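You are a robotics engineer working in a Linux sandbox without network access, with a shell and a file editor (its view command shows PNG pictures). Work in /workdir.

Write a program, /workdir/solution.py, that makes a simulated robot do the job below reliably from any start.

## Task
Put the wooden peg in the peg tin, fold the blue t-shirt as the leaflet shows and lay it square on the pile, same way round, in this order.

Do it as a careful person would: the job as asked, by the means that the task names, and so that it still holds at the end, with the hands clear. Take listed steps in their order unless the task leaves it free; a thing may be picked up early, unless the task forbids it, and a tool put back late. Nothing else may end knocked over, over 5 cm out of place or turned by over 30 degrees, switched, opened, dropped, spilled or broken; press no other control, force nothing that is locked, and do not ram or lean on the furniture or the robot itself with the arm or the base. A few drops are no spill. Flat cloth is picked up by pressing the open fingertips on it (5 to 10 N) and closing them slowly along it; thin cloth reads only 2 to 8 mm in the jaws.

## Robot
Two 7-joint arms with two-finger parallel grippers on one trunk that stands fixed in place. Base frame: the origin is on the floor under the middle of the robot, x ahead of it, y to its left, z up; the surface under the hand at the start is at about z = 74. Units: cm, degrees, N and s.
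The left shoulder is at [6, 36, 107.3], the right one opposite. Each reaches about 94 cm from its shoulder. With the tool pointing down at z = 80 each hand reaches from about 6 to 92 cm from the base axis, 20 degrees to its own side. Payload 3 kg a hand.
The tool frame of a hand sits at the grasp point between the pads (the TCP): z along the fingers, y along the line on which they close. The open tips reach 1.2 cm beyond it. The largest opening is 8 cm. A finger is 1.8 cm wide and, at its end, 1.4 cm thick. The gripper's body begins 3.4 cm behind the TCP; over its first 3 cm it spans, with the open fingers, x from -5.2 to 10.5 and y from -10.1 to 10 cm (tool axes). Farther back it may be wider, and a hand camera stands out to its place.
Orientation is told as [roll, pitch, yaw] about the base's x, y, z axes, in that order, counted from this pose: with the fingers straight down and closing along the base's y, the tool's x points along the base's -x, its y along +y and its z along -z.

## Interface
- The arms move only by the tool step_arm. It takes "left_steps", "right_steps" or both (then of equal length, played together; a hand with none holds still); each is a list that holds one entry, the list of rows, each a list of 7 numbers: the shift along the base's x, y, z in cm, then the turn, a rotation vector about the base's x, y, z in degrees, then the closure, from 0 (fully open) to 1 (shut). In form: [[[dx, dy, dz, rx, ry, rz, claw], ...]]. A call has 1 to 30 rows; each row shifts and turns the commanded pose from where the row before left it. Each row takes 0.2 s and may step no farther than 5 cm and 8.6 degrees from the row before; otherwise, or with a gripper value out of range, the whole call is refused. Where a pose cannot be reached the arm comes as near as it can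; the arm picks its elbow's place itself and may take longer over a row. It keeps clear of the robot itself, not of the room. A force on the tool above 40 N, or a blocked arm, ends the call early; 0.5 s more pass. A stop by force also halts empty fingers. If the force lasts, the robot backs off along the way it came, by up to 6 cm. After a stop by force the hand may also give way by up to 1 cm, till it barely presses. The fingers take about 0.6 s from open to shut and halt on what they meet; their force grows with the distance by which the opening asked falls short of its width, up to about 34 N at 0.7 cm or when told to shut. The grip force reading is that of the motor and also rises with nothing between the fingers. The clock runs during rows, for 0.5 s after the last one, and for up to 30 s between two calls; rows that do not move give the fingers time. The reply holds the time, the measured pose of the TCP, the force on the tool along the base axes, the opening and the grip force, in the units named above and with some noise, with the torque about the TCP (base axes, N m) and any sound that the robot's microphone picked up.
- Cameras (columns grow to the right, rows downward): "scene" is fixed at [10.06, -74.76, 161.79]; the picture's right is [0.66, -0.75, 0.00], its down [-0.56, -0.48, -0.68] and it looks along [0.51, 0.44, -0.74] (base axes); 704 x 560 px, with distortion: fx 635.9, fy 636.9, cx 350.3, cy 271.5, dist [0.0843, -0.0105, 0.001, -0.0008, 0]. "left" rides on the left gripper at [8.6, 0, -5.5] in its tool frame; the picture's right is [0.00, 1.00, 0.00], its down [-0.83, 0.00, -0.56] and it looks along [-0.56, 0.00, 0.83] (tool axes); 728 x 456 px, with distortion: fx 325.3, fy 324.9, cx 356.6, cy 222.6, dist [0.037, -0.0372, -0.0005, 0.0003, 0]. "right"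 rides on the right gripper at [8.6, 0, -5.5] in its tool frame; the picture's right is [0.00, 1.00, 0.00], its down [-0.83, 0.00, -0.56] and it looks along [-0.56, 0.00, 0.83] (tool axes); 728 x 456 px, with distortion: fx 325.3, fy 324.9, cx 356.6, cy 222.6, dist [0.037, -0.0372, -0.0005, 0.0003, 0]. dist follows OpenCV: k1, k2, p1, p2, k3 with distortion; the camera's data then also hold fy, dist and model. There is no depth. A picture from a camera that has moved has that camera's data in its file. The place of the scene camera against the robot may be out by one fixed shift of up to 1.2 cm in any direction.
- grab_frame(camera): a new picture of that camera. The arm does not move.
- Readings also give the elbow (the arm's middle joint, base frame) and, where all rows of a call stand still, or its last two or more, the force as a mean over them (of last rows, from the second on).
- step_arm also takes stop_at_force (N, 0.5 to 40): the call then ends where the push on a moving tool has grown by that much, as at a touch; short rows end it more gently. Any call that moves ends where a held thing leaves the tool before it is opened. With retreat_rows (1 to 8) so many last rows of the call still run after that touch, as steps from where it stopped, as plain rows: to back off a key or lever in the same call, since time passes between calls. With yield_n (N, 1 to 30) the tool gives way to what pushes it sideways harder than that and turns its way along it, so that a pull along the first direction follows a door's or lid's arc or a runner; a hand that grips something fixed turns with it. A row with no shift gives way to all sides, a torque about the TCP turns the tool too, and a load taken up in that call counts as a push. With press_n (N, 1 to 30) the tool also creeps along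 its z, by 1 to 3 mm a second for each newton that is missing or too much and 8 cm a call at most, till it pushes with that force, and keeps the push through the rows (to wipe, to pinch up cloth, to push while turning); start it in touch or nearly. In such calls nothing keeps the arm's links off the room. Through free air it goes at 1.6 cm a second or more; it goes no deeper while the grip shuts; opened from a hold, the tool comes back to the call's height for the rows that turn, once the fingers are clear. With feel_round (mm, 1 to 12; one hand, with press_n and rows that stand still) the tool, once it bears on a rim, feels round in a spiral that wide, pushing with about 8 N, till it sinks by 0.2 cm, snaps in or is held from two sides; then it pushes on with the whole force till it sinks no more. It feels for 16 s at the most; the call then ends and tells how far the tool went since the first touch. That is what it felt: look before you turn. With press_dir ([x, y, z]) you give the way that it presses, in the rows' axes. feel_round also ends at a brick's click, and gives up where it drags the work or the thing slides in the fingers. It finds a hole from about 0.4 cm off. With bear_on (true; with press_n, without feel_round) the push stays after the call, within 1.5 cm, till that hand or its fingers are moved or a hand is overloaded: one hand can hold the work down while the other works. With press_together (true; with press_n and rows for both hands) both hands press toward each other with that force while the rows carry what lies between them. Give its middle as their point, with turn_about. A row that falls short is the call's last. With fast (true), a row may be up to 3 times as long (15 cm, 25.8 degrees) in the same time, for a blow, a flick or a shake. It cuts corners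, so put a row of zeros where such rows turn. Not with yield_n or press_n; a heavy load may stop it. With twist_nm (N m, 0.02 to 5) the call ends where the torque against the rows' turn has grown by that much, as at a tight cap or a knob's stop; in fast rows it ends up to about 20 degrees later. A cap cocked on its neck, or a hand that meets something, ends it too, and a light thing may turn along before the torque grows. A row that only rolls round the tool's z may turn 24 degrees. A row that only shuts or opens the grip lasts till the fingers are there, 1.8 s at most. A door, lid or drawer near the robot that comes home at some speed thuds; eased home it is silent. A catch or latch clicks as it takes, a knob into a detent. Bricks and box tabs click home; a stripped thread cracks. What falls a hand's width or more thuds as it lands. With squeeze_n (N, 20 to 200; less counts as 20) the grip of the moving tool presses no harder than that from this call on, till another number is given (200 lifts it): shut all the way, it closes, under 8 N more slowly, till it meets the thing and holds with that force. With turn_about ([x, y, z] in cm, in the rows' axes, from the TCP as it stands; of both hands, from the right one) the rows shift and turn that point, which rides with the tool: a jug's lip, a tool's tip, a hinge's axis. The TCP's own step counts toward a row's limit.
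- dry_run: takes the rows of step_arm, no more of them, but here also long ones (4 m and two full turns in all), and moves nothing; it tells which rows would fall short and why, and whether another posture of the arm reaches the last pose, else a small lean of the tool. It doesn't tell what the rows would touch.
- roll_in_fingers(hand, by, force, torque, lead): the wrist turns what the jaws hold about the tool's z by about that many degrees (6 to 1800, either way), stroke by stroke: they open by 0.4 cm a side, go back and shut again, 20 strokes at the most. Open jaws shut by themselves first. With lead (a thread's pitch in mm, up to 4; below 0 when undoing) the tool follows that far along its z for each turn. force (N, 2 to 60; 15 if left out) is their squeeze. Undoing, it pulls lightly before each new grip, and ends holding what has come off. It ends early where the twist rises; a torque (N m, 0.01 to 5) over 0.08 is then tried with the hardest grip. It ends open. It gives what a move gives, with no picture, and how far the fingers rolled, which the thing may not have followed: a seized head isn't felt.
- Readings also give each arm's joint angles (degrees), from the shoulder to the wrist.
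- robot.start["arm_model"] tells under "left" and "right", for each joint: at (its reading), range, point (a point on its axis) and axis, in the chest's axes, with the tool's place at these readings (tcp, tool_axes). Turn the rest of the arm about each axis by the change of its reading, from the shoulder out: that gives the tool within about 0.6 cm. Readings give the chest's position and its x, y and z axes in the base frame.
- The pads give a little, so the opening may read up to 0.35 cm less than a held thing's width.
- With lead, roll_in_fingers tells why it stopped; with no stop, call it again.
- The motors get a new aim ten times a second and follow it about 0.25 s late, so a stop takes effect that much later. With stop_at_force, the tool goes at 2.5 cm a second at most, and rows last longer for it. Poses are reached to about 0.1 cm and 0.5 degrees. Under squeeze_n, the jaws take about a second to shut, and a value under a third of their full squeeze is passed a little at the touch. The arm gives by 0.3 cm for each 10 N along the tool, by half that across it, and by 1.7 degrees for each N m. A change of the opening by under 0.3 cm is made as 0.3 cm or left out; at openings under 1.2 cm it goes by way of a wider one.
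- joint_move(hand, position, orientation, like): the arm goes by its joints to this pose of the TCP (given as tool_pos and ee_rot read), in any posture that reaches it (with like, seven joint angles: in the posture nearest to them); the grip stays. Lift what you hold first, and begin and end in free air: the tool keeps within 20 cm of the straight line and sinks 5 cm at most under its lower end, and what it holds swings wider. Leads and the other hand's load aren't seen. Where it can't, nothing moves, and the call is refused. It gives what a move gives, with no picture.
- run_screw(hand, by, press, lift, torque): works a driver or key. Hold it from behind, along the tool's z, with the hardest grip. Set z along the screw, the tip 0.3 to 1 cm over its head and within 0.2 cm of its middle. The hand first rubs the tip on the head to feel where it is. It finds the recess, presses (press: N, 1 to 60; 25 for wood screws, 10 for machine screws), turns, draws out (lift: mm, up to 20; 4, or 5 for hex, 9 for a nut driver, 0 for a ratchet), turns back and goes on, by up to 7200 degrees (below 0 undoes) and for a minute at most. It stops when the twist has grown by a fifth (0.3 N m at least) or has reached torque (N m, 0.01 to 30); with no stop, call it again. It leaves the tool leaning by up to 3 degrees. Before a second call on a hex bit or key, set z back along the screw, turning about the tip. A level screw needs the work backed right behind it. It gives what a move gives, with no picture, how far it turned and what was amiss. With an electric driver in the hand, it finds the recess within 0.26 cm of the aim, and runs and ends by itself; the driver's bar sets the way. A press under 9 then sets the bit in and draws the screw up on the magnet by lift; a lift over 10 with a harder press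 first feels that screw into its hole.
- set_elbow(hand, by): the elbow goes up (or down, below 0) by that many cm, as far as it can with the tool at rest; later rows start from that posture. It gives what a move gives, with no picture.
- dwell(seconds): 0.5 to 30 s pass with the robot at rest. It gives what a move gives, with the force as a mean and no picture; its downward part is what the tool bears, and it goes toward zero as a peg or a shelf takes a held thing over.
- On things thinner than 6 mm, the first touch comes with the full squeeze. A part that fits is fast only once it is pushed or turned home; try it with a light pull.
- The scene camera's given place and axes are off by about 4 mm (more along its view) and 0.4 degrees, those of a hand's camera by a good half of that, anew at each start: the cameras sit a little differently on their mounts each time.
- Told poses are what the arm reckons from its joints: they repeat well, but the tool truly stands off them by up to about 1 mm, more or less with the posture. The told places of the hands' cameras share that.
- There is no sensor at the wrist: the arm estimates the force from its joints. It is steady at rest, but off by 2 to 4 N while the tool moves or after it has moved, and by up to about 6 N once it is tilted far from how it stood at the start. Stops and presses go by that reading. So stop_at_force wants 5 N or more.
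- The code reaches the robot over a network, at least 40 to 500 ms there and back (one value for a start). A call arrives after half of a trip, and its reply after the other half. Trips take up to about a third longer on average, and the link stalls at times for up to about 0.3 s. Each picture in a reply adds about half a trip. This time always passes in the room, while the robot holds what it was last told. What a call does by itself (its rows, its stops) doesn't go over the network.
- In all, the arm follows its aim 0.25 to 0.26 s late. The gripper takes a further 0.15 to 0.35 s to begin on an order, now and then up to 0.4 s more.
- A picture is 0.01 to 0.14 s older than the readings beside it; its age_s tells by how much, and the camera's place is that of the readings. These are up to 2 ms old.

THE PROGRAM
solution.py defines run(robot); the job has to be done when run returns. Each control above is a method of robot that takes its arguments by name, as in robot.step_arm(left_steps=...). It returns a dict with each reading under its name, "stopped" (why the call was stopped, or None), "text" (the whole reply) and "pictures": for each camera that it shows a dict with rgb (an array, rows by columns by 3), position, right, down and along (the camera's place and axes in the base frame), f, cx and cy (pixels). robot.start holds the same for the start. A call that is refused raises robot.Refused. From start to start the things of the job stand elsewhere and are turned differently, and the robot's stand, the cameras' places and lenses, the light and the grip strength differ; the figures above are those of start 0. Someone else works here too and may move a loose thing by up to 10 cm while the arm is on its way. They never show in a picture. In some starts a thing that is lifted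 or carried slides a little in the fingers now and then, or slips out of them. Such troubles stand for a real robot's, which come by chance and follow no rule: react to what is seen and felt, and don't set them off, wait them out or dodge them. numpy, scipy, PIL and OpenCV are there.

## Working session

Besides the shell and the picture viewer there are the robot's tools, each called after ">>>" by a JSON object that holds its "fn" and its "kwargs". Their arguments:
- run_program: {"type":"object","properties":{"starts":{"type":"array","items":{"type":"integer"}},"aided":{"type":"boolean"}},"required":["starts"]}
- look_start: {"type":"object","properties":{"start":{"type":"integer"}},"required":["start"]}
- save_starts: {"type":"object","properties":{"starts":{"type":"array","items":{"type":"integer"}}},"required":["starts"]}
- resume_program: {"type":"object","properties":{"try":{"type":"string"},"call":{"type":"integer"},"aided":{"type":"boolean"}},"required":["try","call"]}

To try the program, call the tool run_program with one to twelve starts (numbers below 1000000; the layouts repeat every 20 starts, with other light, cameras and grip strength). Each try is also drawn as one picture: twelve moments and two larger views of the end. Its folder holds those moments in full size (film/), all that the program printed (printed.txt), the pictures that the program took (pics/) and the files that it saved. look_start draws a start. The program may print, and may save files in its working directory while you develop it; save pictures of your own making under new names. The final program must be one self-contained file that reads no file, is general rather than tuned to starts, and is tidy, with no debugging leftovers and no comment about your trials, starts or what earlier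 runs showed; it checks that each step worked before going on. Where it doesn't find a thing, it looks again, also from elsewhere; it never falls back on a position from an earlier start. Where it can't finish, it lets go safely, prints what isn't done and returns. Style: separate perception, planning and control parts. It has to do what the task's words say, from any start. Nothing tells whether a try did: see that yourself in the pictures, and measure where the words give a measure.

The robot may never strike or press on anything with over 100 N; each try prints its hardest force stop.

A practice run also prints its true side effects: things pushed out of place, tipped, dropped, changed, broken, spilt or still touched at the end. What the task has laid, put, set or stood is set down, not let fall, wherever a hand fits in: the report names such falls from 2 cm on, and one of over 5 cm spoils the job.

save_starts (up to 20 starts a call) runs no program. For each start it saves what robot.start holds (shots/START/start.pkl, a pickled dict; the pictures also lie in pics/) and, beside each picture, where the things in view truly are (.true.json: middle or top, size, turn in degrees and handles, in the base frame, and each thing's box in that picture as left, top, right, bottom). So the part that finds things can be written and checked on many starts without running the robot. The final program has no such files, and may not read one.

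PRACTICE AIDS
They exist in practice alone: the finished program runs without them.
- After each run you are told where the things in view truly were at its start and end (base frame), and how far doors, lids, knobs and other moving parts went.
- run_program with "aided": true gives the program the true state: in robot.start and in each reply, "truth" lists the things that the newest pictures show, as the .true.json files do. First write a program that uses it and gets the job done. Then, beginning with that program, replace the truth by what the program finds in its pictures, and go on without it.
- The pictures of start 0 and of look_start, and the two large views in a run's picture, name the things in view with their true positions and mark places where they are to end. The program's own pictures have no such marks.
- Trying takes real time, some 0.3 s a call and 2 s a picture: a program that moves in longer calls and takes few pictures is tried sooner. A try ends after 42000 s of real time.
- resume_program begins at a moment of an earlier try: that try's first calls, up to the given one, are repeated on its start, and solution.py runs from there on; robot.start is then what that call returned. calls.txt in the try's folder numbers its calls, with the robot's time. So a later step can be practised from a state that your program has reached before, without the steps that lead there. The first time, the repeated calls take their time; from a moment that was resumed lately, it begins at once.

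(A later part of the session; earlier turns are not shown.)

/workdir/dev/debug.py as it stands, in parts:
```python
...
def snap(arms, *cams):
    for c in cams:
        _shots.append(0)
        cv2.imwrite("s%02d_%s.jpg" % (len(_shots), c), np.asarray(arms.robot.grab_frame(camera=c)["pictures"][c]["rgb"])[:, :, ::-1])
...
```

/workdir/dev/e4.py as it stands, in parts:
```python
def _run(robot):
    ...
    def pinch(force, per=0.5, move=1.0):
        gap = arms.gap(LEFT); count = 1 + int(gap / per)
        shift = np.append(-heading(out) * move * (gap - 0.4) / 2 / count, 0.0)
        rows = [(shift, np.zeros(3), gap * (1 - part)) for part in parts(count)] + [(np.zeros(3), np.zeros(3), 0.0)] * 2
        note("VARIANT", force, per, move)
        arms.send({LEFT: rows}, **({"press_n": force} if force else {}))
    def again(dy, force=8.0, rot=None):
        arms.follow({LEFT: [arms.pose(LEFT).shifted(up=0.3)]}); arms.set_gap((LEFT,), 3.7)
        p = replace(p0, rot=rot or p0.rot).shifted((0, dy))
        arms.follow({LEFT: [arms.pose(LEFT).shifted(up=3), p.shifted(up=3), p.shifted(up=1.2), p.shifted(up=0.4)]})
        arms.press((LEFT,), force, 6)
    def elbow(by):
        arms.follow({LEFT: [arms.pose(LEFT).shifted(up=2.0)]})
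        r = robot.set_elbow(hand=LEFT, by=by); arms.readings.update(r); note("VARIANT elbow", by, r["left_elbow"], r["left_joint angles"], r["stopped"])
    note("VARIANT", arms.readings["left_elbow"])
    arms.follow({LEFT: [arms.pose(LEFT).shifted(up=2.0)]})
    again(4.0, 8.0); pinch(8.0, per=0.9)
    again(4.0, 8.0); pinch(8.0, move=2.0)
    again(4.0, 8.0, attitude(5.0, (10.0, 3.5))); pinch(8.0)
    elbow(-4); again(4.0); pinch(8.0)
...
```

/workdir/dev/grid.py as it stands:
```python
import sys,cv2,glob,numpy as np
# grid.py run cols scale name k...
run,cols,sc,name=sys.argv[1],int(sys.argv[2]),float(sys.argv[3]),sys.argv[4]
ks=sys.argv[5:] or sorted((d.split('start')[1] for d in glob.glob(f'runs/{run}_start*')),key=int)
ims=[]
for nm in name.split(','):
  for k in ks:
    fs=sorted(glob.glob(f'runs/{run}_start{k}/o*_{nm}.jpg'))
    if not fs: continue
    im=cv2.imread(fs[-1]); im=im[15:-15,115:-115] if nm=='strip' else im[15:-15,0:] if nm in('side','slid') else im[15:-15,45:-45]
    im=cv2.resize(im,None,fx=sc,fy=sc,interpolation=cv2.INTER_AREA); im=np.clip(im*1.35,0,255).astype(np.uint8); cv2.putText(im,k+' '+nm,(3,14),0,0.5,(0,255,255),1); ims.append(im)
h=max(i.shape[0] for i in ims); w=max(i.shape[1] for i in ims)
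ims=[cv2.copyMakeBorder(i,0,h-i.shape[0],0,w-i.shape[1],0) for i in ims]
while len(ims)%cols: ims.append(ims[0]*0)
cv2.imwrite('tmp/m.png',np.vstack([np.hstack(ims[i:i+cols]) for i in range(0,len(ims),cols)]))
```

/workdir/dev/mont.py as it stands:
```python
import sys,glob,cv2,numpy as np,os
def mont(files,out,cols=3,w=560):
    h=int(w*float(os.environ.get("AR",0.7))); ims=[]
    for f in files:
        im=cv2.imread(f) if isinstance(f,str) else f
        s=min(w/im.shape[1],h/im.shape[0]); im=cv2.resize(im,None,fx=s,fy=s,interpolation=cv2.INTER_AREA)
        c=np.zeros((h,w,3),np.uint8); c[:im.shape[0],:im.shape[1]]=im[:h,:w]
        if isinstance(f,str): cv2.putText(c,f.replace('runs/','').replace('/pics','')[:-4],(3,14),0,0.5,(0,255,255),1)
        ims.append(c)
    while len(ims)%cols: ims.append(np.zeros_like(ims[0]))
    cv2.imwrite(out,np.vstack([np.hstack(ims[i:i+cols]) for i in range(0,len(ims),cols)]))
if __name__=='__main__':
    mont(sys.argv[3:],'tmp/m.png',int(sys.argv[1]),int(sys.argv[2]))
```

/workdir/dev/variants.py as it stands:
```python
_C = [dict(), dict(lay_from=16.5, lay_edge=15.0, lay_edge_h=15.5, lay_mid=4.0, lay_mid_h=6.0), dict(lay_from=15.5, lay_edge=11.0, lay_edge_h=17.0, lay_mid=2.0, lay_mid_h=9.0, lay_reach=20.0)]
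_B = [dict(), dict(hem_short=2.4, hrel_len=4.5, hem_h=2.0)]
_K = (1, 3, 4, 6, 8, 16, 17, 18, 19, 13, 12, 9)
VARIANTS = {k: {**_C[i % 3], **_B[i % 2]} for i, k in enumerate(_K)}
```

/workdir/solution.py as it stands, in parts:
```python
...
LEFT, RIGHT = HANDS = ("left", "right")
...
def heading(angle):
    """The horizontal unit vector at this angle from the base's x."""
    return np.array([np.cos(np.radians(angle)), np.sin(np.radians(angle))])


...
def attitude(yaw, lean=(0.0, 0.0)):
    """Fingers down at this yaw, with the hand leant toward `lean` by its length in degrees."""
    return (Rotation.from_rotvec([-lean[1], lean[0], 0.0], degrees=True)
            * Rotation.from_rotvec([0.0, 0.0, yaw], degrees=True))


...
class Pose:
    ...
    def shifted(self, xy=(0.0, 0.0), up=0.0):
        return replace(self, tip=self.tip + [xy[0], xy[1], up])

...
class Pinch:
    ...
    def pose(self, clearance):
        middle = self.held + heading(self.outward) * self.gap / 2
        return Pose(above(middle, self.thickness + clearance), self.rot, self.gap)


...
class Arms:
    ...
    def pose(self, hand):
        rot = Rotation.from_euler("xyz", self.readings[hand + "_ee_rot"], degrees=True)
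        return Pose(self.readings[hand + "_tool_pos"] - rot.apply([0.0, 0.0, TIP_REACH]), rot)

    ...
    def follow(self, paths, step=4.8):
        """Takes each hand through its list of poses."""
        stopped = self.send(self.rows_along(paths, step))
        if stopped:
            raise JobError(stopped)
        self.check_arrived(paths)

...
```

>>> {"fn": "resume_program", "kwargs": {"try": "018_start177", "call": 31}}

```text
start 177: the program ran to its end; ended at 121 s after 37 calls; force stops 4, the hardest at 68 N; side effects: sr tee is still touched; picture: runs/020_start177/film.png
truly, at the start (base frame, cm): wooden peg middle [47.3, 24.0, 74.8], turned -23.0 degrees; peg tin middle [58.8, 26.2, 76.5], turned 62.0 degrees; blue t-shirt middle [47.1, -10.4, 74.2], its own corners (two of the hem, then the upper outer ends) [[25.5, -29.1, 74.2], [22.6, 4.1, 74.2], [56.3, 15.7, 74.3], [60.8, -34.5, 74.3]], the middle of its top edge [67.3, -8.6, 74.2], 100% lying open
truly, at the end (base frame, cm): peg tin middle [58.9, 26.5, 76.5], turned 62.0 degrees; blue t-shirt middle [46.8, -9.8, 74.2], its own corners (two of the hem, then the upper outer ends) [[24.5, -27.5, 74.2], [23.2, 5.4, 74.5], [56.3, 15.8, 74.2], [59.6, -34.3, 74.2]], the middle of its top edge [67.0, -8.6, 74.2], 100% lying open
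```

```bash
cd /workdir; grep -E "VARIANT|/pinch|!!|Error" runs/020_start177/log.txt | cut -c1-130
```

```text
VARIANT [18.29, 21.19, 133.7]
VARIANT 8.0 0.9 1.0
t=66.2 run/_run/pinch | l [24.9, 7.1, 74.1] [-3, 0, 5] F[0, -2, 0] gap 2.19 gf 0 q[50, 20, -1, 162, -29, -4, 82]
   !! ['stopped in row 2 (left hand): the force on the tool passed its limit at 40 N (the readings are from after the stop); the c
VARIANT 8.0 0.5 2.0
t=74.5 run/_run/pinch | l [24.9, 6.9, 74.1] [-3, 0, 5] F[0, -1, 1] gap 2.32 gf 0 q[50, 20, 0, 162, -28, -4, 82]
   !! ['stopped in row 3 (left hand): the force on the tool passed its limit at 54 N (the readings are from after the stop); the c
VARIANT 8.0 0.5 1.0
t=84.2 run/_run/pinch | l [25.0, 5.8, 74.2] [-2, 10, 5] F[0, -1, 1] gap 0.00 gf 0 q[17, 23, 29, 158, -15, 7, 66]
   !! ['stopped in row 9 (left hand): the force on the tool passed its limit at 47 N (the readings are from after the stop); the c
VARIANT elbow -4 [28.21, 35.39, 131.29] [-15.6, 32.5, 52.9, 154.7, -57.9, 20.5, 96.2] None
VARIANT 8.0 0.5 1.0
t=96.4 run/_run/pinch | l [24.9, 5.9, 74.1] [-3, 0, 5] F[0, -1, 1] gap 0.00 gf 0 q[29, 23, 13, 154, -69, 3, 115]
   !! ['stopped in row 9 (left hand): the force on the tool passed its limit at 68 N (the readings are from after the stop); the c
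VARIANT elbow -5 [25.2, 31.1, 133.3] [-1.9, 25.2, 42.2, 155.0, -75.5, 14.6, 116.8] None
VARIANT 8.0 0.5 1.0
t=108.5 run/_run/pinch | l [25.1, 5.6, 74.1] [-3, 0, 5] F[0, 0, 6] gap 0.00 gf 20 q[28, 23, 14, 154, -69, 4, 115]
VARIANT elbow -5 [25.52, 31.21, 132.98] [-2.5, 26.1, 43.2, 154.4, -76.2, 15.7, 117.6] None
VARIANT 8.0 0.5 1.0
t=120.7 run/_run/pinch | l [25.1, 5.7, 74.1] [-3, 0, 5] F[0, 1, 9] gap 0.00 gf 22 q[27, 23, 15, 154, -70, 4, 116]
```

```bash
cd /workdir; python3 - <<'X'
s=open('dev/e4.py').read()
i=s.index("    def elbow")
s=s[:i]+'''    arms.follow({LEFT: [arms.pose(LEFT).shifted(up=2.0)]})
    base = p0
    for dx, lean in ((0, 2.0), (7, 1.0), (14, 0.0)):
        p0 = base.shifted(dx * heading(5.0))
        again(0.0, 8.0, attitude(5.0, lean * heading(out))); pinch(8.0)
        arms.follow({LEFT: [arms.pose(LEFT).shifted(up=1.0)]}); snap(arms, "left")
'''
open('dev/e4.py','w').write(s)
X
cat src/*.py dev/debug.py dev/variants.py dev/e4.py > solution.py
```

```text
(no output)
```

>>> {"fn": "resume_program", "kwargs": {"try": "018_start177", "call": 31}}

```text
start 177: the program ran to its end; ended at 74 s after 11 calls; force stops 0; side effects: sr tee is still touched; picture: runs/021_start177/film.png
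truly, at the start (base frame, cm): wooden peg middle [47.3, 24.0, 74.8], turned -23.0 degrees; peg tin middle [58.8, 26.2, 76.5], turned 62.0 degrees; blue t-shirt middle [47.1, -10.4, 74.2], its own corners (two of the hem, then the upper outer ends) [[25.5, -29.1, 74.2], [22.6, 4.1, 74.2], [56.3, 15.7, 74.3], [60.8, -34.5, 74.3]], the middle of its top edge [67.3, -8.6, 74.2], 100% lying open
truly, at the end (base frame, cm): peg tin middle [58.9, 26.5, 76.5], turned 62.0 degrees; blue t-shirt middle [47.0, -10.3, 74.2], its own corners (two of the hem, then the upper outer ends) [[25.2, -28.6, 74.2], [23.1, 3.9, 74.5], [56.3, 15.7, 74.2], [60.4, -34.4, 74.2]], the middle of its top edge [67.1, -8.6, 74.2], 100% lying open
EXC JobError("the left hand didn't get where it was sent")
```

```bash
cd /workdir; grep -E "VARIANT|/pinch|!!|Error|_run/follow" runs/021_start177/log.txt | cut -c1-130; python3 dev/mont.py 3 500 runs/021_start177/s0*_left.jpg
```

```text
t=58.9 run/_run/follow | l [24.9, 3.4, 76.0] [-3, 0, 5] F[0, -1, 0] gap 3.67 gf 0 q[44, 18, 9, 158, -27, 2, 84]
VARIANT 8.0 0.5 1.0
t=67.9 run/_run/pinch | l [25.1, 1.6, 74.2] [-2, 0, 5] F[-1, 0, 7] gap 0.27 gf 7 q[49, 22, 5, 154, -29, 2, 87]
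t=69.0 run/_run/follow | l [25.0, 1.7, 74.9] [-2, 0, 5] F[2, 0, 1] gap 0.27 gf 6 q[47, 21, 7, 154, -28, 3, 86]
   !! ['left hand out of reach, approached as far as the arm can: row 3 (row 3: the arm would meet the other arm; short by 2.1 cm 
    raise JobError(f"the {hand} hand didn't get where it was sent")
<run_path>.JobError: the left hand didn't get where it was sent
```

View /workdir/tmp/m.png

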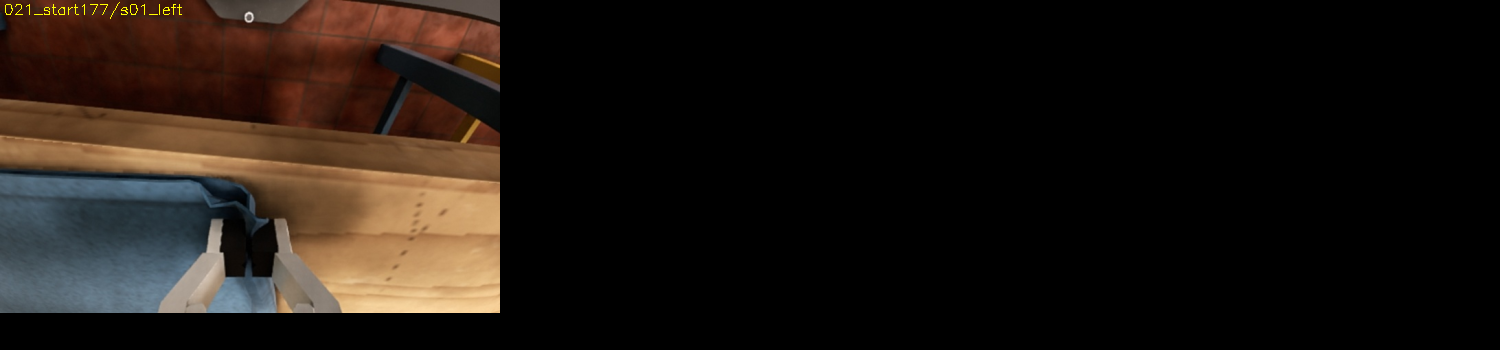

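```bash
cd /workdir; cat runs/01[478]_*/log.txt | grep -c "edge offset"; grep -A1 "edge offset.*None" runs/01[478]_*/log.txt | cut -c1-140 | head -20; for r in runs/018_*; do grep -E "SHOW (side|hem)" $r/log.txt | tail -2 | cut -d']' -f2 | cut -c10-75 | tr '\n' '|'; echo; done; python3 dev/grid.py 018 6 0.5 side 161 163 166 169 173 177
```

```text
285
len 43.60 left 9.73..8.39 right -7.77..-7.77 ext 9.7 7.9 a0 0.0 he|len 20.88 left 8.63..8.53 right -8.65..-8.49 ext 9.1 8.7 a0 0.0 he|
len 43.49 left 8.18..8.18 right -8.15..-9.17 ext 8.6 8.6 a0 -0.0 h|len 21.20 left 8.49..8.46 right -8.47..-8.55 ext 8.6 8.9 a0 -0.0 h|
len 44.44 left 8.35..8.35 right -8.50..-8.87 ext 8.5 8.8 a0 -0.0 h|len 21.60 left 8.80..8.58 right -8.81..-8.57 ext 8.8 8.8 a0 -0.0 h|
len 44.43 left 8.39..8.39 right -8.80..-8.84 ext 8.6 8.9 a0 -0.0 h|len 21.56 left 8.77..8.38 right -8.79..-8.35 ext 9.2 8.8 a0 0.0 he|
len 44.11 left 8.94..7.56 right -8.42..-8.42 ext 8.8 8.7 a0 -0.0 h| len 21.21 left 8.79..8.58 right -8.81..-8.57 ext 8.8 8.9 a0 -0.0 |
len 44.02 left 8.55..8.55 right -8.07..-9.09 ext 8.6 8.6 a0 0.0 he|len 21.53 left 8.78..8.26 right -8.76..-8.26 ext 8.7 8.8 a0 -0.0 h|
len 44.65 left 8.55..8.55 right -8.23..-9.67 ext 8.6 9.1 a0 -0.0 h| len 21.77 left 9.05..8.47 right -9.02..-8.49 ext 9.1 8.9 a0 -0.0 |
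len 44.44 left 9.39..9.39 right -8.40..-7.64 ext 9.5 8.4 a0 0.0 he|len 21.59 left 9.26..8.65 right -9.27..-8.65 ext 9.2 9.2 a0 0.0 he|
len 44.44 left 8.52..8.52 right -9.09..-7.90 ext 9.0 9.0 a0 -0.0 h| len 21.68 left 8.90..9.13 right -8.89..-9.17 ext 9.2 9.2 a0 -0.0 |
len 44.01 left 8.19..8.19 right -8.84..-8.53 ext 8.4 8.9 a0 0.0 he|len 21.31 left 8.69..8.31 right -8.66..-8.37 ext 8.6 8.7 a0 0.0 he|
len 44.13 left 9.28..8.54 right -8.11..-8.11 ext 9.2 8.4 a0 0.0 he|len 21.53 left 8.83..8.58 right -8.85..-8.57 ext 8.8 8.8 a0 -0.0 h|
len 43.91 left 8.96..8.10 right -16.37..-16.37 ext 8.9 25.4 a0 -0.|
```

View /workdir/tmp/m.png

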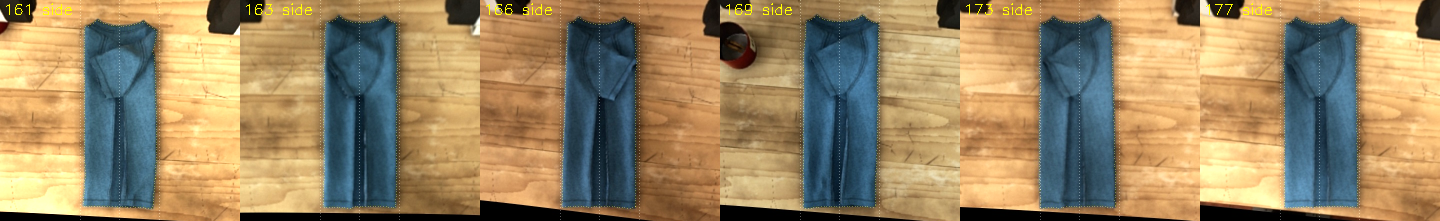

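```bash
cd /workdir; cat runs/01[478]_*/log.txt | grep "^choice" | sed 's/.*worst margin //' | sort -n | head -8 | tr '\n' ' '; echo; grep -c -E "PINCH AGAIN|SLIP|NOT SEEN" runs/01[478]_*/log.txt | grep -v ":0"; for r in runs/018_*; do grep -E "^Meeting|SHOW (pile|laid|end)" $r/log.txt | sed 's/np.float64//g; s/, packet.*//; s/Meeting(pile=Frame(origin=array(//; s/ a0.*//' | python3 -c "
import sys,re
print(' | '.join(re.sub(r'(\d\.\d)\d+',r'\1',re.sub(r'left.*ext','ext',l.strip()[5 if l.startswith('SHOW') else 0:])) for l in sys.stdin))"; done
```

```text
-0.7 #18 0.4 #19 0.7 #24 1.2 #32 1.2 #43 1.4 #32 1.5 #1 1.5 #1 
runs/014_start14/log.txt:2
runs/014_start3/log.txt:1
runs/014_start4/log.txt:5
runs/014_start6/log.txt:2
[ 47.0, -40.8 ]), angle=(18.0)) | pile [ 40.9 -60.7] ang 10.0 len 21.4 ext 9.0 8.9 | pile [ 36.3 -44.3] ang 20.3 len 21.4 ext 8.9 8.9 | laid [ 36.3 -44.3] ang 20.3 len 22.7 ext 9.2 9.4 | end [ 40.6 -60.8] ang 10.0 len 22.7 ext 9.3 9.4
[ 44.6, -41.4]), angle=(15.8)) | pile [ 41.3 -66.2 ] ang 20.6 len 21.5 ext 9.0 8.9 | pile [ 33.7 -44.5] ang 17.7 len 21.5 ext 9.0 8.9 | laid [ 33.7 -44.5] ang 17.7 len 22.6 ext 9.6 9.0 | end [ 41.1 -66.2] ang 20.6 len 22.6 ext 9.8 8.9
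[ 43.3, -42.2]), angle=(13.9)) | pile [ 37.3 -63.7] ang 14.5 len 21.8 ext 9.2 9.1 | pile [ 32.4 -45.1 ] ang 15.7 len 21.8 ext 9.1 9.1 | laid [ 32.4 -45.1 ] ang 15.7 len 23.3 ext 8.6 9.8 | end [ 37.3 -63.8] ang 14.5 len 23.4 ext 9.0 9.7
[ 41.3, -41.3]), angle=(7.0)) | pile [ 29.1 -56.7] ang -17.2 len 21.7 ext 9.1 9.0 | pile [ 30.1 -43.1 ] ang 9.2 len 21.6 ext 9.0 9.0 | laid [ 30.1 -43.1 ] ang 9.2 len 23.0 ext 8.9 9.3 | end [ 29.0 -56.6] ang -17.2 len 22.7 ext 9.0 9.4
[ 40.2, -42.7]), angle=(10.2)) | pile [ 34.5 -68.1] ang 15.0 len 21.5 ext 9.1 9.0 | pile [ 29.4 -45.1] ang 12.9 len 21.5 ext 9.0 9.0 | laid [ 29.4 -45.1] ang 12.9 len 23.0 ext 9.2 9.9 | end [ 34.3 -68.2] ang 15.0 len 23.1 ext 9.1 10.1
[ 41.2, -43.4]), angle=(9.2)) | pile [ 36.5 -67.8] ang 20.5 len 21.7 ext 9.1 9.1 | pile [ 30.5 -45.5] ang 11.1 len 21.7 ext 9.1 9.0 | laid [ 30.5 -45.5] ang 11.1 len 23.1 ext 10.0 8.9 | end [ 36.4 -67.9 ] ang 20.5 len 23.0 ext 10.3 8.6
[ 50.3, -36.4]), angle=(13.4)) | pile [ 35.7 -63.0] ang -31.4 len 22.0 ext 9.2 9.2 | pile [ 38.9 -39.1] ang 15.0 len 21.9 ext 9.2 9.1 | laid [ 38.9 -39.1] ang 15.0 len 22.9 ext 8.7 9.8 | end [ 35.8 -63.0] ang -31.4 len 22.4 ext 9.0 10.0
[ 48.9 , -36.8]), angle=(11.3)) | pile [ 49.9 -71.7] ang 28.2 len 21.8 ext 9.1 9.0 | pile [ 37.7 -39.3 ] ang 13.8 len 21.8 ext 9.1 9.1 | laid [ 37.7 -39.3 ] ang 13.8 len 22.8 ext 9.3 9.4 | end [ 49.9  -71.7] ang 28.2 len 23.1 ext 9.7 9.0
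[ 53.5, -38.7]), angle=(22.6)) | pile [ 45.4 -63.7] ang -10.7 len 21.9 ext 9.2 9.1 | pile [ 43.0 -43.3] ang 24.7 len 21.8 ext 9.1 9.1 | laid [ 43.0 -43.3] ang 24.7 len 23.1 ext 9.7 9.6 | end [ 45.4 -63.7] ang -10.7 len 22.8 ext 9.3 10.0
[ 37.6, -44.8 ]), angle=(8.2)) | pile [ 29.6 -60.7] ang 14.5 len 21.5 ext 9.0 9.0 | pile [ 26.6 -46.7] ang 10.7 len 21.5 ext 9.0 9.0 | laid [ 26.6 -46.7] ang 10.7 len 22.3 ext 10.0 9.0 | end [ 29.4 -60.7] ang 14.5 len 22.2 ext 9.9 9.0
[ 42.3, -41.2]), angle=(8.8)) | pile [ 31.5 -50.2] ang -11.8 len 21.6 ext 9.1 9.0 | pile [ 31.1 -43.0] ang 11.1 len 21.6 ext 9.0 9.0 | laid [ 31.1 -43.0] ang 11.1 len 22.1 ext 8.9 9.3 | end [ 31.3 -50.1] ang -11.8 len 22.2 ext 9.5 8.9
```

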